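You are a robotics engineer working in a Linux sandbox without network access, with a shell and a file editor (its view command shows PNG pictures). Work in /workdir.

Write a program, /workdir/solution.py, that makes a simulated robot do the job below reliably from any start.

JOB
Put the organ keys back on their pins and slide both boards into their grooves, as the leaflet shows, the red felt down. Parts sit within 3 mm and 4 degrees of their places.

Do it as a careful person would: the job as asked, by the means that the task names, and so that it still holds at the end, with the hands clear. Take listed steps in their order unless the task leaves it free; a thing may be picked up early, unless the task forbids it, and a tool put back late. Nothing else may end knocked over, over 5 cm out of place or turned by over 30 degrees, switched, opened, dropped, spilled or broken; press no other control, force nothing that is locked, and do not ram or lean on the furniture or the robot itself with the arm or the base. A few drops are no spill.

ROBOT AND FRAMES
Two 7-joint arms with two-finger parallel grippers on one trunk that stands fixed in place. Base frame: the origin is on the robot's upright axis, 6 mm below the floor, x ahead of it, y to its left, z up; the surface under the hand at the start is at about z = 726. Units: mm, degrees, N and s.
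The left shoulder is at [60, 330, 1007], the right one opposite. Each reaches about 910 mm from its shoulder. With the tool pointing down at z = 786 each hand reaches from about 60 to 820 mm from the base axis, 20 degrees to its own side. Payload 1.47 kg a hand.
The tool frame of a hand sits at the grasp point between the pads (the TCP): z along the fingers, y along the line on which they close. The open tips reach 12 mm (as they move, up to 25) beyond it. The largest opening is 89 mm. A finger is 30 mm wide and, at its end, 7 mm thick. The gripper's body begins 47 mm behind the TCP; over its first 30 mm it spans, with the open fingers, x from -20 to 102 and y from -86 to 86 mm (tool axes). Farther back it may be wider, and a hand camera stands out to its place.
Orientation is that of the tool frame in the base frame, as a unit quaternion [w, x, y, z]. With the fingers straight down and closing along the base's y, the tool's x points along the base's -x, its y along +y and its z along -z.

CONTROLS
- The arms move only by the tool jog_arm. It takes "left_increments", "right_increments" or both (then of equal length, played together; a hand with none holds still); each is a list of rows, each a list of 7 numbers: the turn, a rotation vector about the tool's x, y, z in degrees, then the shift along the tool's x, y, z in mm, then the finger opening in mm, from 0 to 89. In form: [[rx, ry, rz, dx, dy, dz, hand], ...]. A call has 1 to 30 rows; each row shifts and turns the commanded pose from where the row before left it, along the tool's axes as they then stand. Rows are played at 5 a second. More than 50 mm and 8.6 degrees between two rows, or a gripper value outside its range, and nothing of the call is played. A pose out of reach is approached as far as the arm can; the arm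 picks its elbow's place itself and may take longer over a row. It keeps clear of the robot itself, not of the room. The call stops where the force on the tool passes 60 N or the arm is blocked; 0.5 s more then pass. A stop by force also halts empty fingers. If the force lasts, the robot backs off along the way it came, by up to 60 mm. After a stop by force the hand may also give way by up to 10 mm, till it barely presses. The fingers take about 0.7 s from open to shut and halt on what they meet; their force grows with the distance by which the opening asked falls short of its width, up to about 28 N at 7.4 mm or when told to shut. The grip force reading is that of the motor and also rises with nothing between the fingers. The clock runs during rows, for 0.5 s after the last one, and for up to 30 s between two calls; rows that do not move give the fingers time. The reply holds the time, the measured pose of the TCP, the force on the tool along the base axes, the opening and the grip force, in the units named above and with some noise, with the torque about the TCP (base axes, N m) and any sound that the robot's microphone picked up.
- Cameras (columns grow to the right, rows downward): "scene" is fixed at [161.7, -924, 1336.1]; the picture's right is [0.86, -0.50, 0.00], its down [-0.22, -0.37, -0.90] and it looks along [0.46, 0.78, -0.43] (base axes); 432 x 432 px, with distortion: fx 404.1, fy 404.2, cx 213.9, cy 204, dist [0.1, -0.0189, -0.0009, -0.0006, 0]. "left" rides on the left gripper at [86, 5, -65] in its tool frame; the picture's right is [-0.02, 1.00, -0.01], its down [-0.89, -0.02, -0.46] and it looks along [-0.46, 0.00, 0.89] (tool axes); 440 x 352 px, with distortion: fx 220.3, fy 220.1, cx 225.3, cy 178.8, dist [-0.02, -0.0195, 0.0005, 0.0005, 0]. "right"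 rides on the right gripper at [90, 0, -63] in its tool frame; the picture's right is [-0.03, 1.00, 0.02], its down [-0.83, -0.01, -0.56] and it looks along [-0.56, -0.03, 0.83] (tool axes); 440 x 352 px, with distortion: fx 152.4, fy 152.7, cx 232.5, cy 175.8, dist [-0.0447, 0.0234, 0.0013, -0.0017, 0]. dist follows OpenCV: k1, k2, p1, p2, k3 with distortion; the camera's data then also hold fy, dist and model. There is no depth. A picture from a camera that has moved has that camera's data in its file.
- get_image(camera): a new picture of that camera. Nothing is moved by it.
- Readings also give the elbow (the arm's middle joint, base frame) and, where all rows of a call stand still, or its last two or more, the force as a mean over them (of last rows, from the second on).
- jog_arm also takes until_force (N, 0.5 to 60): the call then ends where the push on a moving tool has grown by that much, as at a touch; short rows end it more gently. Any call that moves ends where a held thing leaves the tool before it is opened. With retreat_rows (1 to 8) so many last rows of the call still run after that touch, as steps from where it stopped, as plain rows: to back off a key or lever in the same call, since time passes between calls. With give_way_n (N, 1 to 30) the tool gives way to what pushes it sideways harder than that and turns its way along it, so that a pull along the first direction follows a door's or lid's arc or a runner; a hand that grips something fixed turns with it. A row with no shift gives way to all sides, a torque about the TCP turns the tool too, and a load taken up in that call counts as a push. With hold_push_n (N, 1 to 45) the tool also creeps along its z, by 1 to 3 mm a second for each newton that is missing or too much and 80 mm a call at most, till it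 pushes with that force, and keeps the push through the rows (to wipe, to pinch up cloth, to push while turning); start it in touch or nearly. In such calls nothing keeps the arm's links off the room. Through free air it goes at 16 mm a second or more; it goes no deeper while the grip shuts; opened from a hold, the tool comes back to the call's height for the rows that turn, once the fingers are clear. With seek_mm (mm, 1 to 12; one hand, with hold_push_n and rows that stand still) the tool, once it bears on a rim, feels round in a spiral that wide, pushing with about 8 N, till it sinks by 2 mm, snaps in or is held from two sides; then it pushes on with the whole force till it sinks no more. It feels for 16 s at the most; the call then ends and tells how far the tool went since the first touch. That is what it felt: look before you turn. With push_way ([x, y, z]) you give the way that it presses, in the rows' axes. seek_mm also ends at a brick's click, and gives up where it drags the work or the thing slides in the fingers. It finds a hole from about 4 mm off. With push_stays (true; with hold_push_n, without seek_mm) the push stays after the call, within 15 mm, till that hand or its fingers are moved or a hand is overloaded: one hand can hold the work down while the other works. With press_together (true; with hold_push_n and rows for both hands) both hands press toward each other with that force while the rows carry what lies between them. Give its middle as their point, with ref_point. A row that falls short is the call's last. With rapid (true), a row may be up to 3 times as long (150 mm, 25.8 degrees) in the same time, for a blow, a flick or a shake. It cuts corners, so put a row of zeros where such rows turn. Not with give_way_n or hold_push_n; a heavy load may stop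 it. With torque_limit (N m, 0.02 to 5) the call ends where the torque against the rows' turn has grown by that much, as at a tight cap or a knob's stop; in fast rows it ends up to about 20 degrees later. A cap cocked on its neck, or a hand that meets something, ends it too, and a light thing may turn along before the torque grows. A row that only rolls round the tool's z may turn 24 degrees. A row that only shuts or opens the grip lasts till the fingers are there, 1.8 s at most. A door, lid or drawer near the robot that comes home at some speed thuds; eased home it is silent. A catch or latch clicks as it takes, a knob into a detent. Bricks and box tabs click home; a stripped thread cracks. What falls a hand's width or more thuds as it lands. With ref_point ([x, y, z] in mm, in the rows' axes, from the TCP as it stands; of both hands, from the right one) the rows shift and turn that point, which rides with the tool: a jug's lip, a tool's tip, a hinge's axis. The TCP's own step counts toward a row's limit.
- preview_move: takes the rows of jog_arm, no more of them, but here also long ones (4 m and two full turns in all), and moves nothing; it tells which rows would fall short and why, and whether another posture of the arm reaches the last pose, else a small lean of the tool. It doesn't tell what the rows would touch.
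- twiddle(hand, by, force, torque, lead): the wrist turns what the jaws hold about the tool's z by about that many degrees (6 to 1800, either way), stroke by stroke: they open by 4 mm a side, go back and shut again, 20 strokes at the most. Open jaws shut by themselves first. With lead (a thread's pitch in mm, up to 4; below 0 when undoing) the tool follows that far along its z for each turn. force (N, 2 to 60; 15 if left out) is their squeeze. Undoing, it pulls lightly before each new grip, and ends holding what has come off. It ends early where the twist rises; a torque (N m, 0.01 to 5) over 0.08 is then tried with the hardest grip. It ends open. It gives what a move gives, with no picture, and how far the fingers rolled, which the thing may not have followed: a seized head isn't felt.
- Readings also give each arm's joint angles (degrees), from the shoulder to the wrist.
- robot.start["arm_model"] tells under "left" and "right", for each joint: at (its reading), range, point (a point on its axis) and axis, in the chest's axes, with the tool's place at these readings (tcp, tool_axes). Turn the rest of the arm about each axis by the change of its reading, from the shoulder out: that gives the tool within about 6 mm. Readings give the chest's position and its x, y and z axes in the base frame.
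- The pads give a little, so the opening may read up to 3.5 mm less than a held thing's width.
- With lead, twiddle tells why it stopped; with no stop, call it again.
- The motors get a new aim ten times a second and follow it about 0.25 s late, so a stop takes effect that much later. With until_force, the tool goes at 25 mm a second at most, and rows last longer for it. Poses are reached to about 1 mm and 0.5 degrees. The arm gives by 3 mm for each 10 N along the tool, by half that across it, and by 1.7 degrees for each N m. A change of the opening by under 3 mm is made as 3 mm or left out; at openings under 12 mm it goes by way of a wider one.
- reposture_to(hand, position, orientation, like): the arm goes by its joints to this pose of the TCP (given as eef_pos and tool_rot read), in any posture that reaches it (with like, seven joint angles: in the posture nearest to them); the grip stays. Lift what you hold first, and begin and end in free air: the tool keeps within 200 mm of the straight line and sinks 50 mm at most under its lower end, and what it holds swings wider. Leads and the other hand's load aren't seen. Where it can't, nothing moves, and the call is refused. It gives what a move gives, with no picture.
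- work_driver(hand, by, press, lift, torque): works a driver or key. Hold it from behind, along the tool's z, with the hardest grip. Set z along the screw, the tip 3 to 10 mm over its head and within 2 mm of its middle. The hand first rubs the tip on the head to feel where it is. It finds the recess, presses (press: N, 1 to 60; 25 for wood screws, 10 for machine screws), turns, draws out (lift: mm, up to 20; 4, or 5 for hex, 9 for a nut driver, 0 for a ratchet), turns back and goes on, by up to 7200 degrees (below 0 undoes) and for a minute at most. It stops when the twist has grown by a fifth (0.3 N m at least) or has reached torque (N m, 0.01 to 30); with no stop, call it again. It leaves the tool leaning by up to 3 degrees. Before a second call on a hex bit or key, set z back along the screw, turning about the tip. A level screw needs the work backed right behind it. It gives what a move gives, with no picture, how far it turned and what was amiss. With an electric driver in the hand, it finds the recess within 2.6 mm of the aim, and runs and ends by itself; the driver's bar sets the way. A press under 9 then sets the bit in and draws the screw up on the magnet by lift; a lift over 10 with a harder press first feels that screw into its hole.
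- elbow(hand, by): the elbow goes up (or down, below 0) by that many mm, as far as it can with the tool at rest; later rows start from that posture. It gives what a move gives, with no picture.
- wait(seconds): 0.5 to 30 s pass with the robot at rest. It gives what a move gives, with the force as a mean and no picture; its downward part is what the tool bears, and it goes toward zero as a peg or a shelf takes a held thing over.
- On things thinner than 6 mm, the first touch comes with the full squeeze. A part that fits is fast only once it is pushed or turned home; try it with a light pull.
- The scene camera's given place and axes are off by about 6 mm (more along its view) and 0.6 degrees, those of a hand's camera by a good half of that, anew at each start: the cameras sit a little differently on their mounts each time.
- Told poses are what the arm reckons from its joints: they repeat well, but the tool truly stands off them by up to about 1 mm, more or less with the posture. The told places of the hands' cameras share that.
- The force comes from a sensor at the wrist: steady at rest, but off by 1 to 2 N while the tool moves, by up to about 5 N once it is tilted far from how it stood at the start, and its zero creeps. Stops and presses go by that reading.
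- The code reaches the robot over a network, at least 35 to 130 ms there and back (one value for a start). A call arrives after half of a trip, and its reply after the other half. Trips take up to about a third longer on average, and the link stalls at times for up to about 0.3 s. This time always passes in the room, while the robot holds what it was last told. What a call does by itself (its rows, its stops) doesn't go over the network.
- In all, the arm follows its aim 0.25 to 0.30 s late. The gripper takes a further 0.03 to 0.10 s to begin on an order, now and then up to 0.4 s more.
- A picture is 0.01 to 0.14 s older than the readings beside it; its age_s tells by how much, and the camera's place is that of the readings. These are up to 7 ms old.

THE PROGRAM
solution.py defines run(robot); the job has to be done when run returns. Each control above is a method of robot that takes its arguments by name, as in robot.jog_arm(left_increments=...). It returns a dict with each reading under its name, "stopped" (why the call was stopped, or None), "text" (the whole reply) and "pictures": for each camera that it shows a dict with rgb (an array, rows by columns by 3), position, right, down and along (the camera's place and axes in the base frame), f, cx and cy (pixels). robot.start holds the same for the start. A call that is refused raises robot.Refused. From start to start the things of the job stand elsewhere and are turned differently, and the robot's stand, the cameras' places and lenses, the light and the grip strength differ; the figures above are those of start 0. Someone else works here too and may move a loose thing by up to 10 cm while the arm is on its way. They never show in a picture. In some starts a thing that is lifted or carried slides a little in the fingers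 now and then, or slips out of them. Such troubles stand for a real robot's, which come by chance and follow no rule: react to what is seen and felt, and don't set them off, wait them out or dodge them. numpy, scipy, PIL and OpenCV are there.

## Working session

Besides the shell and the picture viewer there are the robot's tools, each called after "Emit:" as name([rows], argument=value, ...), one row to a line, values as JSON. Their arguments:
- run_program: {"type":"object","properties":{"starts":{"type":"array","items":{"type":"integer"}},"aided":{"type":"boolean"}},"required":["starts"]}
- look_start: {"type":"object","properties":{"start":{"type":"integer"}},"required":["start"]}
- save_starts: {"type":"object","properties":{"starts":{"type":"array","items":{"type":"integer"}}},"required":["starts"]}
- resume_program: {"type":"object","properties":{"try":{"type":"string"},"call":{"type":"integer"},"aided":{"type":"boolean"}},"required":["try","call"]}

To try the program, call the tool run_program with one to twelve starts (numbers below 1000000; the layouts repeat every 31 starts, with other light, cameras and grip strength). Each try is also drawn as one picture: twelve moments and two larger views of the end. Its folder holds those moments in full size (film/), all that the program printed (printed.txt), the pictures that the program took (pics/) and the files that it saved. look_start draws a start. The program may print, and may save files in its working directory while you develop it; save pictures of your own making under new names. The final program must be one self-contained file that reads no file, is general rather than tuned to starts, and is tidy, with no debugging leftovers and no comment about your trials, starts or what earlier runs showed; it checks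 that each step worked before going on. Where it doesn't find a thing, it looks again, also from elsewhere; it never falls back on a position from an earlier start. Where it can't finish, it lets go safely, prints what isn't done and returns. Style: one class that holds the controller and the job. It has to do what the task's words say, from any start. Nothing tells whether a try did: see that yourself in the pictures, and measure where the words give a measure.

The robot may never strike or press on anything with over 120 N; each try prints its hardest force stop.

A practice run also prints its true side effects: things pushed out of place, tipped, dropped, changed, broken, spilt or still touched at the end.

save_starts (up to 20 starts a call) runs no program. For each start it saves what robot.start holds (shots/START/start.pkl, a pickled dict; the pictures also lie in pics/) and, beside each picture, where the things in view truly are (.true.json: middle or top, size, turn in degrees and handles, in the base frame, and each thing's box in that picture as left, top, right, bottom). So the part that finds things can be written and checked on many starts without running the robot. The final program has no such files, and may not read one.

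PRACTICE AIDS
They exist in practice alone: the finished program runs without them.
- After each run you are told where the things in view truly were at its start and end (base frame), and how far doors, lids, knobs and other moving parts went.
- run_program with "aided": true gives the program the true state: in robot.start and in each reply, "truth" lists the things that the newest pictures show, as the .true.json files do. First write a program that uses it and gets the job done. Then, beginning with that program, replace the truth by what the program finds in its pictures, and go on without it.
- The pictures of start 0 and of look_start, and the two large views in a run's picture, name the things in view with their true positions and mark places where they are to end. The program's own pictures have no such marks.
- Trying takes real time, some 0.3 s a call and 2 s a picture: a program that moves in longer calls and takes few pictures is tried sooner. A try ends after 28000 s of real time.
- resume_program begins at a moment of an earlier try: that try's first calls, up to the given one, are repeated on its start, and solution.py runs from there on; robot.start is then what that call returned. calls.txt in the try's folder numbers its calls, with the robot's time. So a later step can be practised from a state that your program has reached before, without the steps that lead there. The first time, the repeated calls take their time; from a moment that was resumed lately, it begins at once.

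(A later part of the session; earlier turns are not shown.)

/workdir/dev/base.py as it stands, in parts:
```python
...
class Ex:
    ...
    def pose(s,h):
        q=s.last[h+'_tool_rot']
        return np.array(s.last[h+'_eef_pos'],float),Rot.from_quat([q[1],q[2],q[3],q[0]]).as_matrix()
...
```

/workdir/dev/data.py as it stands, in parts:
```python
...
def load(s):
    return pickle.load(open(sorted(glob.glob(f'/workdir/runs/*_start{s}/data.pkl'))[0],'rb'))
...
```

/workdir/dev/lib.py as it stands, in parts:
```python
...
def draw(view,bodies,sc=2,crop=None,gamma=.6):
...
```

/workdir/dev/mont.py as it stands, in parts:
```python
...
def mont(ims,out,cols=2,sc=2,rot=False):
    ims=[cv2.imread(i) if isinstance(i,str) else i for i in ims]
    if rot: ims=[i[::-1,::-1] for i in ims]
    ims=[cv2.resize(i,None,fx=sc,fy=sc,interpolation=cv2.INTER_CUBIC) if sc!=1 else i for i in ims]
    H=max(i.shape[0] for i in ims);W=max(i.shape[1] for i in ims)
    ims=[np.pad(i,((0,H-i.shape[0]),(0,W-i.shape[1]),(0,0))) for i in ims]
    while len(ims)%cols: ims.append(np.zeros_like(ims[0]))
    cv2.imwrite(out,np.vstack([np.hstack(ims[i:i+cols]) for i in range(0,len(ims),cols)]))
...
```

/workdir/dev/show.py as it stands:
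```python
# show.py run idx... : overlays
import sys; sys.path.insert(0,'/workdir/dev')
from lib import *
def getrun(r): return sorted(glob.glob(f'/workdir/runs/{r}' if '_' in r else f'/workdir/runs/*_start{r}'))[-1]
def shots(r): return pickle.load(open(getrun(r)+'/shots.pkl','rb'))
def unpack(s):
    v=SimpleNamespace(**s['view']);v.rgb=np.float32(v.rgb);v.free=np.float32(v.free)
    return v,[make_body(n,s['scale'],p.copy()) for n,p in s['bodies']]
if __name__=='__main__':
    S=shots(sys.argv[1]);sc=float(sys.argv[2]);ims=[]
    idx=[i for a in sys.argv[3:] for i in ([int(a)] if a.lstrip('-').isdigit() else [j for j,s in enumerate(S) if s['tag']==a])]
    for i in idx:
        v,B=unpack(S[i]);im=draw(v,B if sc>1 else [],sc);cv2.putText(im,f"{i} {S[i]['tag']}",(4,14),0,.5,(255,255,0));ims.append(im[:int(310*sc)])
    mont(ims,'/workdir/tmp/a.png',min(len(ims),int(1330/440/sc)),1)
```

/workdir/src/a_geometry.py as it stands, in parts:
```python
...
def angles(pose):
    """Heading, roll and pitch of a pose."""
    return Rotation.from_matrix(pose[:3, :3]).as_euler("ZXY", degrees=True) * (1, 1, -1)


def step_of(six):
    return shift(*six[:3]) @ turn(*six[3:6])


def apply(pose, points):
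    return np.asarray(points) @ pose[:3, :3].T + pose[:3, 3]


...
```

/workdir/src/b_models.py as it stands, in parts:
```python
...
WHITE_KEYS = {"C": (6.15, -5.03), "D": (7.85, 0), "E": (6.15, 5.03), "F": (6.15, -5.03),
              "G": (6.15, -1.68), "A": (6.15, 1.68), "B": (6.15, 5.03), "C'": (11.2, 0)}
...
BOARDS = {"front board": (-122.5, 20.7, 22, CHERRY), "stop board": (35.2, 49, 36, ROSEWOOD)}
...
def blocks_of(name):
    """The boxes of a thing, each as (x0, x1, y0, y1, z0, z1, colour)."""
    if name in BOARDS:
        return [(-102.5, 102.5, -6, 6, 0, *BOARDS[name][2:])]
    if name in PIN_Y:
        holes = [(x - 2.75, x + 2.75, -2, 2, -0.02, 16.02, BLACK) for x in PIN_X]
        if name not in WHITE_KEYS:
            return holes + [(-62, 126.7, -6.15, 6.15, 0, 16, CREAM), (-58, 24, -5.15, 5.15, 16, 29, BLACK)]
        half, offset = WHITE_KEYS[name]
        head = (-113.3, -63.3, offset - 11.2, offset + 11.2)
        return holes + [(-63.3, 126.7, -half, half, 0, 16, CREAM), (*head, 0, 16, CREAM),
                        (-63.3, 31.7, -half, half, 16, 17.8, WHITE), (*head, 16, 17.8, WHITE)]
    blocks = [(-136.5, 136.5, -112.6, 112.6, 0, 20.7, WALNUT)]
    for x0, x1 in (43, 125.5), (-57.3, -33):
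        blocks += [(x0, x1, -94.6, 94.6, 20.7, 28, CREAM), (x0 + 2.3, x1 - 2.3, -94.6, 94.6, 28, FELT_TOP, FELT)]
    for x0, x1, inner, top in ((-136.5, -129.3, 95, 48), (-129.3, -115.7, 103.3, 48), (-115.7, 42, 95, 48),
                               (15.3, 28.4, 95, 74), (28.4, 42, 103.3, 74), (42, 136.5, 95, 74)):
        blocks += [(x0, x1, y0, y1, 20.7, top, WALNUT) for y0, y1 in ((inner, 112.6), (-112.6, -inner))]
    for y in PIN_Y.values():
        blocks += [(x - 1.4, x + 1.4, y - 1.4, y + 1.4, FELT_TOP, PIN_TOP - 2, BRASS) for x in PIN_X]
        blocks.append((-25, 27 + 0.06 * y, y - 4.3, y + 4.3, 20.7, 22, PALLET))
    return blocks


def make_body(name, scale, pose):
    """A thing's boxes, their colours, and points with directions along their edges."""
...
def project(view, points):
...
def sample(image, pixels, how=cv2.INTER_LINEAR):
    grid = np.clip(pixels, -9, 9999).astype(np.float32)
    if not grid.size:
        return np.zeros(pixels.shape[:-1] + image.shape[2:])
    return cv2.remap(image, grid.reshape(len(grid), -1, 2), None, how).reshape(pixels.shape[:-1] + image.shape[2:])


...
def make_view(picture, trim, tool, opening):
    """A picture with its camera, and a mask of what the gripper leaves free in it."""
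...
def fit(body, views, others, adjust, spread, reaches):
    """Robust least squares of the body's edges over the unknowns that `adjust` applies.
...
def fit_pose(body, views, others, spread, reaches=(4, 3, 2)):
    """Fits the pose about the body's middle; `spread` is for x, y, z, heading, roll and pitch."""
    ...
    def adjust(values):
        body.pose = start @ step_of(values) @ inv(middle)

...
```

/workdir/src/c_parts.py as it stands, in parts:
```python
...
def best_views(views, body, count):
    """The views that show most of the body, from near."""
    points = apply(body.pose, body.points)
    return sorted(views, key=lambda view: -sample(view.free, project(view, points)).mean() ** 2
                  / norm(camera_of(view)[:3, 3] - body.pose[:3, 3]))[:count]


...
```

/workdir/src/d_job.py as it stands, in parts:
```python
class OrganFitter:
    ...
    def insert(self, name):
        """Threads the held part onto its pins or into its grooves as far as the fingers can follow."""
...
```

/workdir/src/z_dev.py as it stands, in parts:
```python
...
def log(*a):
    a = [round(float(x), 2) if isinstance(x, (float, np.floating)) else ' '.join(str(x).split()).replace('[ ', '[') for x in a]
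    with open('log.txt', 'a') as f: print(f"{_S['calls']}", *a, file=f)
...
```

Emit:
run_program(starts=[0,1,2,4])

```text
start 0: the program ran to its end; ended at 502 s after 296 calls; force stops 0; side effects: octave d is still touched; picture: runs/011_start0/film.png
truly, at the start (base frame, mm): key frame middle [617.0, -38.0, 763.0], turned -101.0 degrees; white organ key middle [686.0, 314.0, 741.0], turned 80.0 degrees; black organ key middle [629.0, -250.0, 747.0], turned 103.0 degrees; white organ key middle [670.0, 222.0, 741.0], turned 80.0 degrees; black organ key middle [620.0, -305.0, 747.0], turned 95.0 degrees; white organ key middle [640.0, -457.0, 741.0], turned 99.0 degrees; white organ key middle [669.0, 129.0, 741.0], turned 73.0 degrees; black organ key middle [633.0, -332.0, 747.0], turned 95.0 degrees; white organ key middle [697.0, 348.0, 741.0], turned 85.0 degrees; black organ key middle [821.0, 218.0, 747.0], turned -10.0 degrees; white organ key middle [661.0, 175.0, 741.0], turned 80.0 degrees; black organ key middle [655.0, -402.0, 747.0], turned 101.0 degrees; white organ key middle [681.0, 281.0, 741.0], turned -97.0 degrees; white organ key middle [635.0, -502.0, 741.0], turned 99.0 degrees; low front board middle [768.0, -383.0, 743.0], turned 102.0 degrees; felted stop board middle [628.0, -367.0, 750.0], turned -172.0 degrees
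truly, at the end (base frame, mm): key frame middle [617.0, -38.0, 763.0], turned -101.0 degrees; white organ key middle [640.0, 41.0, 787.0], turned -101.0 degrees; black organ key middle [663.0, 28.0, 770.0], turned -101.0 degrees; white organ key middle [639.0, 17.0, 794.0], turned -101.0 degrees; black organ key middle [650.0, -41.0, 770.0], turned -102.0 degrees; white organ key middle [640.0, -457.0, 741.0], turned 99.0 degrees; white organ key middle [669.0, 129.0, 741.0], turned 73.0 degrees; black organ key middle [645.0, -68.0, 770.0], turned -101.0 degrees; white organ key middle [697.0, 348.0, 741.0], turned 85.0 degrees; black organ key middle [638.0, -94.0, 770.0], turned -101.0 degrees; white organ key middle [661.0, 175.0, 741.0], turned 80.0 degrees; black organ key middle [657.0, -2.0, 770.0], turned -101.0 degrees; white organ key middle [681.0, 281.0, 741.0], turned -97.0 degrees; white organ key middle [635.0, -502.0, 741.0], turned 99.0 degrees; low front board middle [768.0, -383.0, 743.0], turned 102.0 degrees; felted stop board middle [628.0, -367.0, 750.0], turned -172.0 degrees
ile "solution.py", line 793, in run
    self.insert(name)
    ~~~~~~~~~~~^^^^^^
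  File "solution.py", line 777, in insert
    raise RuntimeError("it would not go in")
RuntimeError: it would not go in

start 1: the program ran to its end; ended at 165 s after 82 calls; force stops 0; side effects: none; picture: runs/011_start1/film.png
truly, at the start (base frame, mm): key frame middle [663.0, -70.0, 755.0], turned -93.0 degrees; white organ key middle [760.0, 317.0, 735.0], turned 80.0 degrees; black organ key middle [699.0, -249.0, 740.0], turned 82.0 degrees; white organ key middle [731.0, 220.0, 735.0], turned 78.0 degrees; black organ key middle [805.0, -373.0, 740.0], turned -10.0 degrees; white organ key middle [653.0, -461.0, 735.0], turned 77.0 degrees; white organ key middle [722.0, 135.0, 735.0], turned 79.0 degrees; black organ key middle [668.0, -333.0, 740.0], turned 87.0 degrees; white organ key middle [783.0, 360.0, 735.0], turned 77.0 degrees; black organ key middle [670.0, -376.0, 740.0], turned 75.0 degrees; white organ key middle [733.0, 169.0, 735.0], turned 80.0 degrees; black organ key middle [697.0, -283.0, 740.0], turned 89.0 degrees; white organ key middle [742.0, 280.0, 735.0], turned -99.0 degrees; white organ key middle [649.0, -505.0, 735.0], turned -103.0 degrees; low front board middle [678.0, -412.0, 737.0], turned 163.0 degrees; felted stop board middle [904.0, 215.0, 744.0], turned -114.0 degrees
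truly, at the end (base frame, mm): key frame middle [663.0, -70.0, 755.0], turned -93.0 degrees; white organ key middle [760.0, 317.0, 735.0], turned 80.0 degrees; black organ key middle [699.0, -249.0, 740.0], turned 82.0 degrees; white organ key middle [731.0, 220.0, 735.0], turned 78.0 degrees; black organ key middle [805.0, -373.0, 740.0], turned -10.0 degrees; white organ key middle [653.0, -461.0, 735.0], turned 77.0 degrees; white organ key middle [722.0, 135.0, 735.0], turned 79.0 degrees; black organ key middle [433.0, -70.0, 726.0], turned 49.0 degrees; white organ key middle [783.0, 360.0, 735.0], turned 77.0 degrees; black organ key middle [696.0, -2.0, 762.0], turned -93.0 degrees; white organ key middle [733.0, 169.0, 735.0], turned 80.0 degrees; black organ key middle [697.0, -283.0, 740.0], turned 89.0 degrees; white organ key middle [742.0, 280.0, 735.0], turned -99.0 degrees; white organ key middle [649.0, -505.0, 735.0], turned -103.0 degrees; low front board middle [678.0, -412.0, 737.0], turned 163.0 degrees; felted stop board middle [904.0, 215.0, 744.0], turned -114.0 degrees
^^^^^^^^^^^^^^^^^^^^^^^^^^^^^^^^^^^^^^^^^^^^^^^
  File "solution.py", line 476, in move
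    raise RuntimeError("the part slipped out of the fingers")
RuntimeError: the part slipped out of the fingers

start 2: the program ran to its end; ended at 462 s after 260 calls; force stops 0; side effects: none; picture: runs/011_start2/film.png
truly, at the start (base frame, mm): key frame middle [616.0, 8.0, 760.0], turned -84.0 degrees; white organ key middle [634.0, 378.0, 740.0], turned 100.0 degrees; black organ key middle [705.0, -175.0, 745.0], turned 114.0 degrees; white organ key middle [658.0, 263.0, 740.0], turned 109.0 degrees; black organ key middle [883.0, -255.0, 745.0], turned -162.0 degrees; white organ key middle [777.0, -370.0, 740.0], turned 119.0 degrees; white organ key middle [672.0, 183.0, 740.0], turned 101.0 degrees; black organ key middle [731.0, -208.0, 745.0], turned -67.0 degrees; white organ key middle [621.0, 426.0, 740.0], turned -84.0 degrees; black organ key middle [737.0, -282.0, 745.0], turned 110.0 degrees; white organ key middle [662.0, 229.0, 740.0], turned -72.0 degrees; black organ key middle [751.0, -347.0, 745.0], turned 119.0 degrees; white organ key middle [643.0, 329.0, 740.0], turned 100.0 degrees; white organ key middle [792.0, -405.0, 740.0], turned 114.0 degrees; low front board middle [787.0, 321.0, 742.0], turned 98.0 degrees; felted stop board middle [725.0, -244.0, 748.0], turned -153.0 degrees
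truly, at the end (base frame, mm): key frame middle [616.0, 8.0, 760.0], turned -84.0 degrees; white organ key middle [615.0, 88.0, 782.0], turned -85.0 degrees; black organ key middle [646.0, 15.0, 767.0], turned -85.0 degrees; white organ key middle [617.0, 64.0, 762.0], turned -84.0 degrees; black organ key middle [651.0, -36.0, 767.0], turned -84.0 degrees; white organ key middle [777.0, -370.0, 740.0], turned 119.0 degrees; white organ key middle [672.0, 183.0, 740.0], turned 101.0 degrees; white organ key middle [621.0, 426.0, 740.0], turned -84.0 degrees; black organ key middle [649.0, -11.0, 767.0], turned -85.0 degrees; white organ key middle [662.0, 229.0, 740.0], turned -72.0 degrees; white organ key middle [395.0, 7.0, 736.0], turned 75.0 degrees; white organ key middle [792.0, -405.0, 740.0], turned 114.0 degrees; low front board middle [787.0, 321.0, 742.0], turned 98.0 degrees; felted stop board middle [725.0, -244.0, 748.0], turned -153.0 degrees; white key tray middle [678.0, 311.0, 732.0], turned -80.0 degrees
^^^^^^^^^^^^^^^^^^^^^^^^^^^^^^^^^^^^^^^^^^^^^^^
  File "solution.py", line 476, in move
    raise RuntimeError("the part slipped out of the fingers")
RuntimeError: the part slipped out of the fingers

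start 4: the program ran to its end; ended at 433 s after 248 calls; force stops 0; side effects: octave frame is still touched; octave f is still touched; picture: runs/011_start4/film.png
truly, at the start (base frame, mm): key frame middle [677.0, 49.0, 759.0], turned -99.0 degrees; white organ key middle [758.0, 417.0, 738.0], turned 78.0 degrees; black organ key middle [673.0, -146.0, 743.0], turned 89.0 degrees; white organ key middle [748.0, 324.0, 738.0], turned 87.0 degrees; black organ key middle [673.0, -178.0, 743.0], turned 92.0 degrees; white organ key middle [670.0, -354.0, 738.0], turned 96.0 degrees; white organ key middle [707.0, 212.0, 738.0], turned 71.0 degrees; black organ key middle [662.0, -209.0, 743.0], turned 89.0 degrees; white organ key middle [772.0, 463.0, 738.0], turned 85.0 degrees; black organ key middle [666.0, -261.0, 743.0], turned -82.0 degrees; white organ key middle [740.0, 244.0, 738.0], turned 77.0 degrees; black organ key middle [665.0, -304.0, 743.0], turned 92.0 degrees; white organ key middle [767.0, 372.0, 738.0], turned -98.0 degrees; white organ key middle [665.0, -403.0, 738.0], turned 85.0 degrees; low front board middle [803.0, -252.0, 740.0], turned 93.0 degrees; felted stop board middle [915.0, 279.0, 746.0], turned 78.0 degrees
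truly, at the end (base frame, mm): key frame middle [680.0, 50.0, 759.0], turned -100.0 degrees; white organ key middle [758.0, 417.0, 738.0], turned 78.0 degrees; black organ key middle [703.0, -4.0, 766.0], turned -99.0 degrees; white organ key middle [748.0, 324.0, 738.0], turned 87.0 degrees; black organ key middle [707.0, 23.0, 766.0], turned -101.0 degrees; white organ key middle [670.0, -354.0, 738.0], turned 96.0 degrees; white organ key middle [704.0, 127.0, 786.0], turned -99.0 degrees; black organ key middle [718.0, 86.0, 766.0], turned -100.0 degrees; white organ key middle [772.0, 463.0, 738.0], turned 85.0 degrees; black organ key middle [723.0, 115.0, 766.0], turned -100.0 degrees; white organ key middle [740.0, 244.0, 738.0], turned 77.0 degrees; black organ key middle [711.0, 48.0, 766.0], turned -100.0 degrees; white organ key middle [767.0, 372.0, 738.0], turned -98.0 degrees; white organ key middle [665.0, -403.0, 738.0], turned 85.0 degrees; low front board middle [803.0, -252.0, 740.0], turned 93.0 degrees; felted stop board middle [915.0, 279.0, 746.0], turned 78.0 degrees
ile "solution.py", line 793, in run
    self.insert(name)
    ~~~~~~~~~~~^^^^^^
  File "solution.py", line 777, in insert
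    raise RuntimeError("it would not go in")
RuntimeError: it would not go in
```

```bash
cd /workdir; cat > L <<'E'
#!/bin/bash
# L start from to [all]
f=$(ls -d runs/*_start$1 | tail -1)/log.txt
awk -v a=$2 -v b=$3 '$1>=a && $1<=b' $f | grep -v ' shot ' | if [ -z "$4" ]; then grep -v ' mv '; else cat; fi | sed -e 's/ q \[[^]]*\]//' -e 's/ None$//' -e 's/stopped in row \([0-9]*\) ([a-z]* hand): the force on the tool changed.*/TOUCH/' -e 's/-0\. /0 /g' -e 's/\. / /g' | cut -c1-${W:-200}
E
chmod +x L; grep -h -e 'insert' runs/011_start{0,2,4}/log.txt; W=330 ./L 1 79 82 a | head -4;  W=330 ./L 2 258 260 a | head -4;python3 - <<'E'
import sys; sys.path.insert(0,'dev')
from show import *
ims=[]
for r in '024':
    S=shots(r)
    for s in [s for s in S if (s['tag'] in('aim','low') and s['nfit']==5) or (s['tag']=='after' and s['nfit']==6)][:3]: ims.append(draw(*unpack(s),1)[:290])
mont(ims,'tmp/a.png',3,1)
E
```

```text
77 insert C# 0 entry 27.76 end 4.0 at [-0.55 -0.04 3.89] [0.26 0.31 -1.24]
109 insert D# 0 entry 27.76 end 4.0 at [-1.22 -0.69 4.15] [0.28 0.03 -1.73]
137 insert F# 0 entry 27.76 end 4.0 at [-0.62 0.09 4.21] [-0.05 -0.2 -1.56]
172 insert G# 0 entry 27.76 end 13.0 at [-0.69 0.21 12.66] [-0.02 -0.28 -1.36]
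203 insert A# 0 entry 27.76 end 14.5 at [-0.09 0.49 14.68] [-0.35 0.25 -1.58]
236 insert C 0 entry 27.76 end 19.5 at [-0.27 -0.3 22.75] [-0.14 -0.23 -1.25]
264 insert D 0 entry 27.76 end 20.5 at [1.49 -0.15 29.41] [-0.27 0.22 -0.88]
278 insert D 1 entry 27.76 end 20.5 at [0.45 0.41 30.47] [-0.13 0.28 -1.09]
288 insert D 2 entry 27.76 end 20.0 at [1.36 0.43 29.89] [-0.01 0.41 -0.92]
295 insert D 3 entry 27.76 end 20.0 at [-0.81 0.02 30.21] [-0.17 0.08 -1.58]
296 Traceback (most recent call last): File "solution.py", line 828, in run try: job.run() ~~~~~~~^^ File "solution.py", line 793, in run self.insert(name) ~~~~~~~~~~~^^^^^^ File "solution.py", line 777, in insert raise RuntimeError("it would not go in") RuntimeError: it would not go in
58 insert C# 0 entry 26.31 end 4.0 at [0.12 0.01 2.94] [0.04 0.13 -1.16]
89 insert D# 0 entry 26.31 end 4.0 at [-0.95 -0.28 4.03] [0.44 0.21 -1.65]
117 insert F# 0 entry 26.31 end 4.0 at [-0.54 0.1 3.74] [0.23 -0.05 -1.23]
152 insert G# 0 entry 26.31 end 13.5 at [-0.13 -0.16 13.53] [0.07 0.06 -1.29]
180 insert A# 0 entry 26.31 end 12.5 at [-0.38 -0.48 11.66] [0.17 0.19 -1.7 ]
209 insert C 0 entry 26.31 end 19.5 at [0.18 0.12 21.29] [0.04 -0.17 -1.1 ]
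237 insert D 0 entry 26.31 end 20.0 at [-0.38 -0.22 20.03] [0.15 -0.17 -1.53]
59 insert C# 0 entry 26.78 end 4.0 at [-0.52 0.38 3.65] [-0.18 0.12 -1.47]
88 insert D# 0 entry 26.78 end 4.0 at [-0.7 -0.85 2.84] [-0.11 -0.2 -1.13]
127 insert F# 0 entry 26.78 end 4.0 at [-0.73 0.03 3.57] [-0.23 0.11 -1.33]
160 insert G# 0 entry 26.78 end 12.0 at [-0.3 -0.04 11.7 ] [-0. -0.22 -1.5 ]
192 insert A# 0 entry 26.78 end 12.5 at [-0.39 0.33 13. ] [-0.21 0.03 -1.6 ]
221 insert C 0 entry 26.78 end 26.78 at [-0.77 0.02 28.38] [-0.16 -0.01 -1.4 ]
231 insert C 1 entry 26.78 end 26.78 at [0.42 -0.24 26.12] [-0.04 -0. -1.3 ]
240 insert C 2 entry 26.78 end 26.78 at [0.37 -0.28 26.15] [0.09 -0.02 -1.34]
247 insert C 3 entry 26.78 end 26.78 at [-0.12 0.2 27.43] [-0.02 -0.05 -1.58]
248 Traceback (most recent call last): File "solution.py", line 828, in run try: job.run() ~~~~~~~^^ File "solution.py", line 793, in run self.insert(name) ~~~~~~~~~~~^^^^^^ File "solution.py", line 777, in insert raise RuntimeError("it would not go in") RuntimeError: it would not go in
79 mv r [683.3 -333.89 754.99 -2.63 0.17 -0.01] err [-0.5 -0.01 -1.09 0.11 0.17 0 ] w 16.7 F [-0.2, 0.1, -0.3] [-0.01, -0.03, 0.0]
80 mv r [683 -333.89 754.34 -2.57 0.26 -0.01] err [-0.3 -0.01 -0.34 0.05 0.09 0 ] w 11.6 F [-0.4, 0.4, -0.2] [-0.04, -0.05, 0.0]
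80 grip 11.6 11.47 [15.3 0 27.58 180 0 0 ]
81 mv r [682.82 -333.9 784.13 -2.55 0.3 -0.01] err [-0.32 0.4 0.57 0.03 0.04 0 ] w 11.6 F [-0.1, 0.0, -0.5] [0.0, -0.01, -0.01]
258 mv l [378.32 -1.11 759.86 75.1 -0.02 0 ] err [0.28 0.31 -0.86 -0.05 0.09 -0.09] w 16.8 F [-0.3, 0.0, -0.3] [-0.02, -0.02, 0.01]
259 mv l [378.49 -0.92 759.34 75.07 0.02 -0.05] err [0.01 0.12 -0.34 -0.02 -0.28 0 ] w 11.5 F [-0.4, 0.1, 0.3] [-0.09, 0.02, -0.01]
259 grip 11.5 11.64 [-4.21 0 33.89 0 0 -0.14]
260 mv l [378.5 -0.85 789.14 75.06 -0.11 -0.05] err [0 0.15 0.56 -0.01 -0.14 0 ] w 0.0 F [-0.2, 0.0, -0.3] [-0.01, -0.03, 0.02] stopped in row 4 (left hand): the held thing left the tool; the commanded pose is now the measured one
```

View /workdir/tmp/a.png

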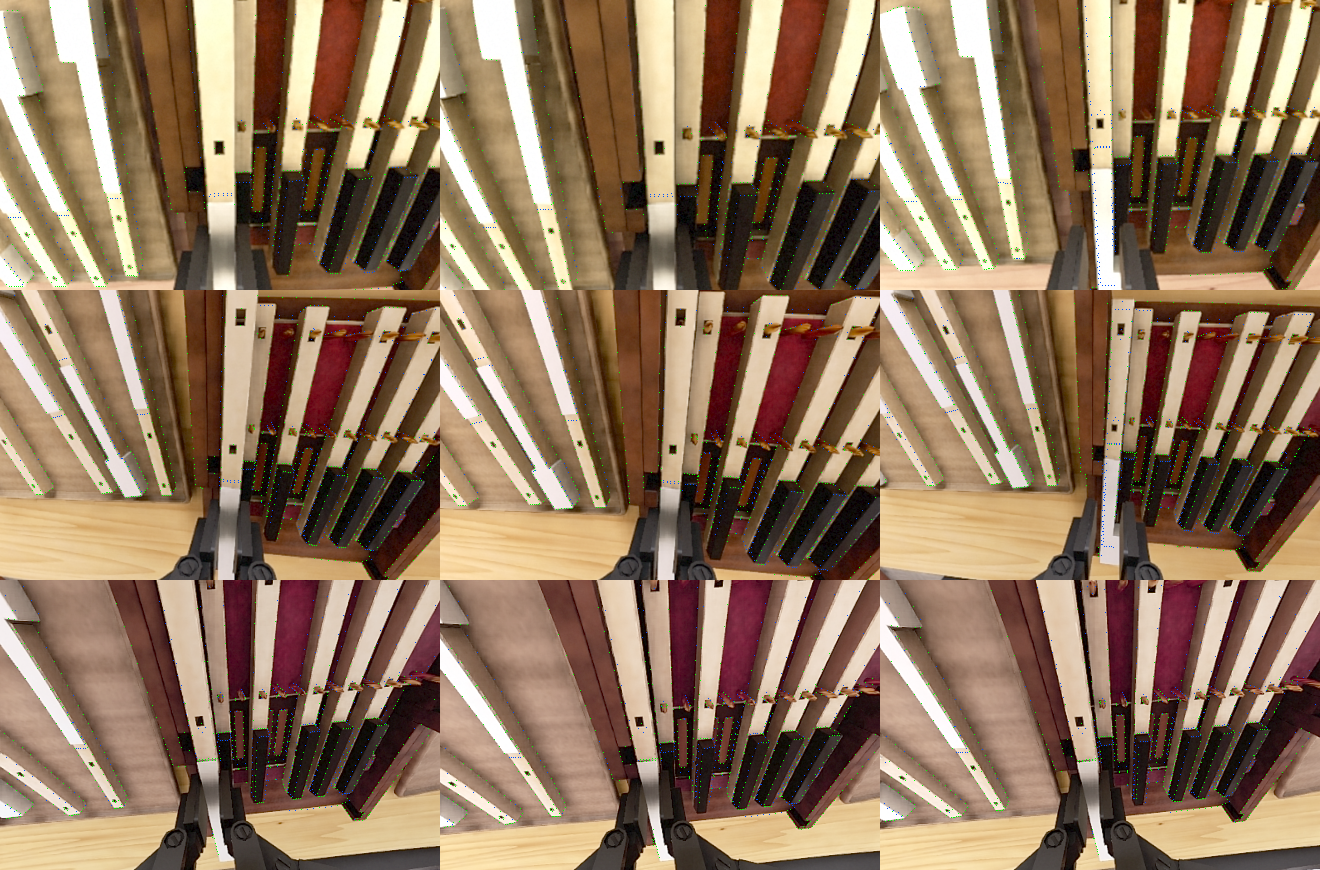

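```bash
cd /workdir
W=250 ./L 1 82 82 a | head -1; ./L 0 225 239 a | grep -v plan| tail -12;  ./L 2 200 212 a | tail -9; python3 - <<'E'
import sys; sys.path.insert(0,'dev')
from show import *
ims=[]
for r in '024':
    S=shots(r)
    for s in [s for s in S if s['tag']=='pick' and s['nfit']==5]+[s for s in S if s['tag']=='pick' and s['nfit']==1][:1]:
        v,B=unpack(s);b=min(B[1:],key=lambda b:norm(b.pose[:2,3]-s['tool'][:2,3]));k=s['scale']
        g=np.stack(np.meshgrid(np.arange(-125,135,.2),np.arange(-9,9,.2),[16 if b.name not in WHITE_KEYS else 17]),-1)[:,:,0]*k
        im=(255*(sample(v.rgb,project(v,apply(b.pose,g)),cv2.INTER_CUBIC).clip(0,255)/255)**.8).astype(np.uint8)[...,::-1].copy()
        for x in range(-120,135,10): im[:8+8*(x%50==0),(x+125)*5]=(0,0,255)
        cv2.putText(im,r+b.name,(3,80),0,.5,(255,255,0));ims.append(im)
mont(ims,'tmp/a.png',1,1)
E
```

```text
82 SOUND {'heard': 'thud'}
229 held fit 0.47 [0.1 -0.1 0.02] [-0.13 0.01 -0.01]
229 frame fit 0.42 [0.08 0.48 0 ] [0.2 0 0 ]
230 mv l [630.85 48.26 823.52 -10.99 0 -1.49] err [-0.35 -0.46 -0.02 -0.37 -0.14 0.01] w 12.2 F [0.0, 0.0, 0.1] [0.01, 0.0, 0.03]
231 mv l [630.85 48.26 823.52 -10.99 0 -1.49] err [-0.35 -0.46 -0.22 0.09 -0.25 0.02] w 12.2 F [0.0, 0.0, -0.1] [-0.01, -0.01, 0.02]
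232 mv l [630.85 48.26 823.52 -10.99 0 -1.49] err [-0.25 -0.46 -0.12 0.09 -0.25 0.02] w 11.9 F [0.0, 0.0, 0.1] [0.0, 0.0, 0.02]
233 mv l [630.85 48.26 823.52 -10.99 0 -1.49] err [0.35 0.04 -0.32 0.08 0.52 -0.28] w 11.9 F [-0.1, -0.2, 0.0] [-0.01, -0.03, 0.0]
234 mv l [630.85 48.26 823.52 -10.99 0 -1.49] err [-0.15 0.34 -0.22 -0.03 0.34 0.2 ] w 11.9 F [-0.1, -0.3, 0.2] [0.0, -0.03, 0.0]
235 mv l [630.85 48.26 823.52 -10.99 0 -1.49] err [-0.05 0.44 -0.22 -0.03 -0.25 0.02] w 12.2 F [0.0, -0.3, 0.0] [0.04, -0.02, 0.02]
236 mv l [630.82 48.52 810.13 -11.01 -0.13 -1.48] err [-0.42 -0.32 3.37 -0.13 -0.11 0.24] w 12.2 F [-0.3, -0.2, 0.4] [0.0, -0.16, -0.03] TOUCH
236 insert C 0 entry 27.76 end 19.5 at [-0.27 -0.3 22.75] [-0.14 -0.23 -1.25]
238 mv l [630.4 48.2 813.5 -11.07 -0.18 -1.36] err [0.2 0 0 -0.07 0.13 -0.36] w 17.7 F [0.0, 0.0, 0.5] [0.0, -0.01, 0.03]
239 mv l [630.52 48.2 848.5 -11.1 -0.12 -1.54] err [-0.32 -0.1 0.4 -0.03 0.07 -0.18] w 17.7 F [-0.1, 0.1, 0.3] [-0.02, -0.02, 0.02]
205 mv l [604.79 89.9 825.69 5.48 0 -1.51] err [-0.79 0.5 0.71 0.02 0.06 0.25] w 11.5 F [-0.2, 0.2, -0.4] [-0.04, -0.01, 0.0]
206 mv l [604.79 89.9 825.69 5.48 0 -1.51] err [0.21 0 0.71 0.02 0.06 0.25] w 11.5 F [-0.1, 0.2, -0.3] [-0.05, 0.0, 0.0]
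207 held fit 0.56 [-0.85 0.08 0.14] [0.08 0 0.04]
207 frame fit 0.37 [-0.51 0.59 0 ] [0.29 0 0 ]
208 mv l [604.68 90.39 818.53 5.69 -0.01 -1.56] err [-0.38 0.61 -0.23 -0.18 -0.26 -0.18] w 11.5 F [-0.4, 0.1, -0.2] [-0.02, -0.04, 0.01]
209 mv l [604.45 90.76 806.59 5.6 -0.13 -1.64] err [0.15 -0.16 1.91 0.14 -0.04 0.49] w 11.5 F [-1.9, 0.9, 2.6] [0.03, -0.21, 0.08]
209 insert C 0 entry 26.31 end 19.5 at [0.18 0.12 21.29] [0.04 -0.17 -1.1 ]
211 mv l [604.54 90.66 807.73 5.66 -0.15 -1.4 ] err [-0.04 -0.36 -1.43 0.07 0.12 -0.21] w 16.8 F [-0.2, 0.2, 0.0] [-0.05, -0.01, 0.0]
212 mv l [604.52 90.45 841.87 5.7 -0.09 -1.5 ] err [-0.22 0.25 -0.27 0.03 0.06 -0.1 ] w 16.8 F [-0.1, 0.1, -0.2] [-0.03, 0.01, 0.01]
```

View /workdir/tmp/a.png

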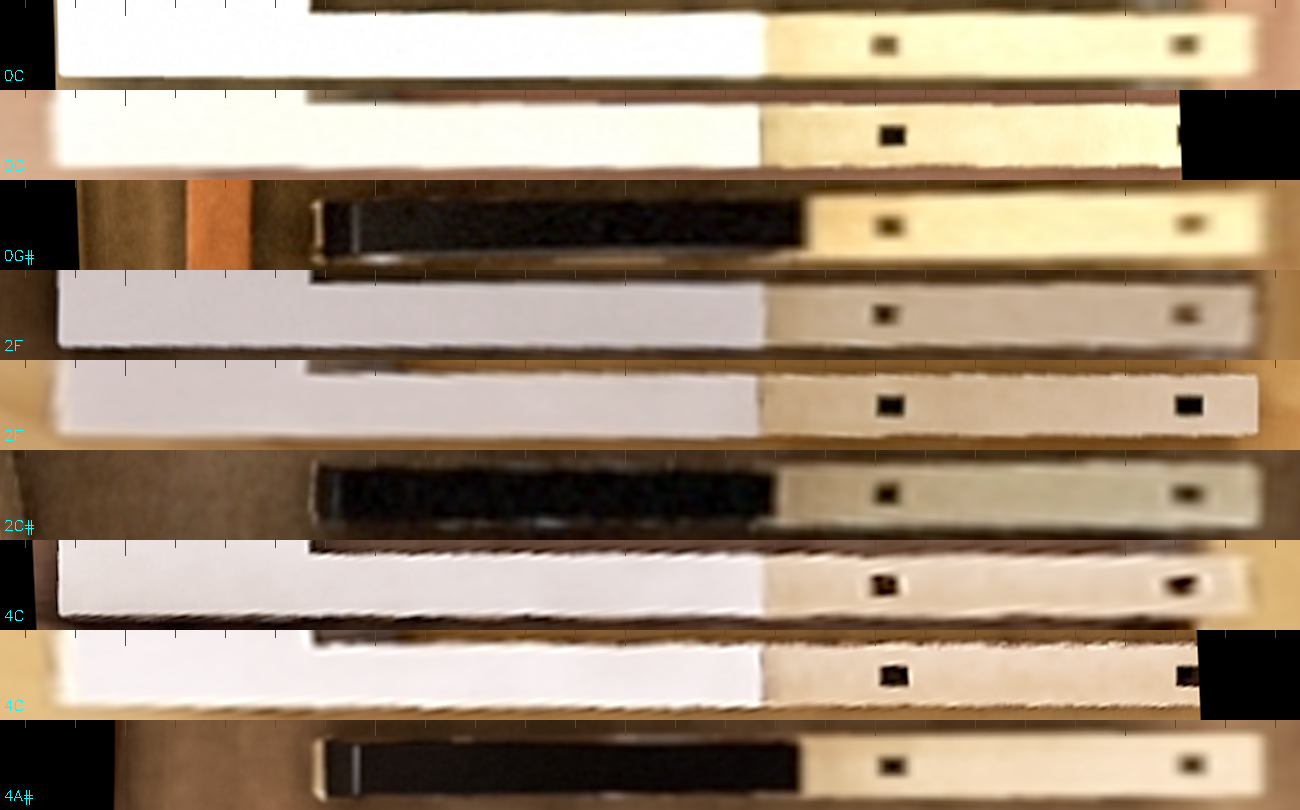

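```bash
cd /workdir && sed -i 's/(-63.3, 31.7, -half/(-63.3, 27.3, -half/' src/b_models.py && cat > dev/shape.py <<'E'
import sys; sys.path.insert(0,'dev')
from show import *
from collections import defaultdict
class Acc:
    def __init__(s): s.keys={};s.H=np.zeros((200,200));s.g=np.zeros(200);s.n=defaultdict(float)
    def add(s,b,k,adjust,spread,x0=None,tag=''):
        M=b.matches;spread=np.array(spread,float);x0=np.zeros(len(spread)) if x0 is None else x0
        def err(x,d=0):
            adjust(x0+x*spread);return np.concatenate([np.sum((project(m.view,apply(b.pose,m.points+d))-m.pixels)*m.normals,1) for m in M])
        z=np.zeros(len(spread));A=np.transpose([(err(u*1e-3)-err(z))*1e3 for u in np.eye(len(z))]);e=err(z)
        D=np.transpose([(err(z,u*1e-3*k)-e)*1e3 for u in np.eye(3)]);P=np.concatenate([m.points for m in M])/k;T=np.concatenate([m.directions for m in M])
        w=np.concatenate([m.weights for m in M])/(1+(e/1.)**2)**1.5;B=np.zeros((len(e),200))
        for i in range(len(e)):
            for a in range(3):
                if T[i,a]==0:
                    key=('xyz'[a],round(abs(P[i,a]) if a==1 and tag!='signed' else P[i,a],2));j=s.keys.setdefault(key,len(s.keys));B[i,j]=D[i,a]*(np.sign(P[i,a]) if a==1 and tag!='signed' else 1);s.n[key]+=w[i]
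        AA=inv(A.T*w@A+np.eye(len(z)));AB=A.T*w@B
        s.H+=B.T*w@B-AB.T@AA@AB;s.g+=B.T*w@e-AB.T@AA@(A.T*w@e+x0/spread)
    def show(s,minn=30):
        C=inv(s.H+np.eye(200)*1.);d=-C@s.g
        print('  '.join(f"{a}{v:g}:{d[j]:+.1f}" for (a,v),j in sorted(s.keys.items()) if s.n[a,v]>minn and C[j,j]<.2))
if __name__=='__main__':
    acc={'w':Acc(),'b':Acc(),'f':Acc(),'s':Acc()}
    for r in sys.argv[1:]:
        S=shots(r);i0=[i for i,s in enumerate(S) if s['tag']=='pick'][0];V=[unpack(s)[0] for s in S[:i0+1]];B=unpack(S[i0])[1]
        trim={s['hand']:s['view']['trim'] for s in S}
        for v,s in zip(V,S): v.trim=trim[s['hand']]
        for b in B[1:]:
            fit_pose(b,best_views(V,b,6),[o for o in B if o is not b],(2,2,.05,1,.05,.05),(3,2,2));P=b.pose.copy();P[2,3]=S[i0]['table']+6
            def adj(x): b.pose=P@step_of(x)
            acc['w' if b.name in WHITE_KEYS else b.name[0] if b.name in BOARDS else 'b'].add(b,S[i0]['scale'],adj,(2,2,.05,1,.05,.05))
    for n,a in acc.items(): print(n,end=' ');a.show(10)
E
python3 dev/shape.py 0 1 2 4; cat > tmp/t13.py <<'E'
import sys; sys.path.insert(0,'dev')
from shape import *
cal=pickle.load(open('tmp/cal.pkl','rb'));acc=Acc();T=[]
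for s in ST:
    d=load(s)
    for h,i in ('left',0),('right',9):
        trim,P,k=cal[s,h];t0=np.r_[trim[:3,3],angles(trim)];V=[make_view(p,trim,p['tool'],p['opening']) for p in d['views'][i:i+5]]
        b=make_body('frame',1,P@np.diag([k,k,k,1]))
        def adj(x): b.x=x; b.pose=P@step_of(x)@np.diag([k+x[6]]*3+[1]); trim[:]=step_of(x[7:])
        sp=[9,9,.05,3,.05,.05,.05,3,3,3,.5,.5,.5];x0=np.r_[np.zeros(7),t0]
        r=fit(b,V,[],lambda x:adj(x+x0),sp,(3,2,2));T.append(np.r_[b.x[7:],r]);acc.add(b,1,adj,sp,b.x.copy(),'signed')
acc.show(60);print(np.mean(T,0),np.min(T,0)[-1])
E
python3 tmp/t13.py
```

```text
w x-113.3:-0.1  x-63.3:+0.1  x27.3:-0.1  x50.55:-0.1  x56.05:-0.2  x110.55:-0.0  x116.05:-0.1  x126.7:+0.3  y2:-0.1  y6.15:+0.1  y6.17:+0.0  y7.85:+0.1  y9.52:+0.0  y11.2:+0.1  y12.88:-0.1  y16.23:-0.1  z0:+0.5  z16:+0.3  z16.02:+0.2  z17.8:-0.3
b x-62:+0.1  x-58:+0.3  x24:+0.1  x50.55:-0.3  x56.05:-0.4  x110.55:-0.2  x116.05:-0.4  x126.7:+0.3  y2:-0.1  y5.15:-0.2  y6.15:+0.2  z0:+0.8  z16:-0.3  z16.02:+0.1  z29:-0.3
f y6:-0.1  z0:+0.5  z22:+0.1
s y6:-0.1  z0:+0.0  z36:-0.1
x-136.5:-0.3  x-129.3:+0.2  x-115.7:-0.2  x-57.3:-0.2  x-55:+0.5  x-35.3:-0.4  x-33:+0.2  x-25:+0.0  x15.3:+0.0  x22.06:+0.3  x23.17:+0.2  x23.98:+0.2  x24.78:+0.2  x25.59:+0.2  x26.4:+0.2  x27.2:+0.3  x28.01:+0.3  x28.4:+0.0  x28.81:+0.2  x29.62:+0.2  x30.52:+0.2  x31.43:+0.1  x42:-0.0  x43:+0.1  x45.3:+0.5  x51.9:+0.0  x54.7:-0.4  x111.9:+0.4  x114.7:-0.5  x123.2:-1.9  x125.5:-0.7  x136.5:-0.1  y-112.6:-0.3  y-103.3:-0.1  y-95:-0.4  y-94.6:-0.3  y-86.55:+0.4  y-83.65:-0.4  y-80.85:+0.1  y-77.95:-0.3  y-68.09:+0.3  y-65.19:-0.4  y-62.39:+0.2  y-59.49:-0.4  y-54.66:+0.3  y-51.76:-0.3  y-48.96:+0.2  y-46.06:-0.4  y-41.23:+0.3  y-38.33:-0.3  y-35.53:+0.2  y-32.63:-0.3  y-27.8:+0.3  y-24.9:-0.3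  y-22.1:+0.2  y-19.2:-0.3  y-14.37:+0.3  y-11.47:-0.2  y-8.67:+0.2  y-5.77:-0.3  y-0.94:+0.3  y1.96:-0.2  y4.76:+0.2  y7.66:-0.3  y12.49:+0.3  y15.39:-0.3  y18.19:+0.3  y21.09:-0.3  y25.91:+0.3  y28.81:-0.1  y31.61:+0.3  y34.51:-0.3  y39.34:+0.4  y42.24:-0.2  y45.04:+0.4  y47.94:-0.3  y54.45:+0.3  y57.35:-0.1  y60.15:+0.4  y63.05:-0.3  y69.56:+0.3  y72.46:-0.1  y75.26:+0.4  y78.16:-0.4  y82.99:+0.3  y85.89:+0.2  y91.59:-0.6  y94.6:+0.2  y95:+0.1  y103.3:-0.1  y112.6:+0.2  z20.7:-0.6  z22:-0.3  z28:-0.7  z29.5:+0.2  z48:-0.2  z74:-0.2
[ 1.29  1.38 -2.62  0.03 -0.09 -0.12  0.5 ] 0.3914646445498678
```

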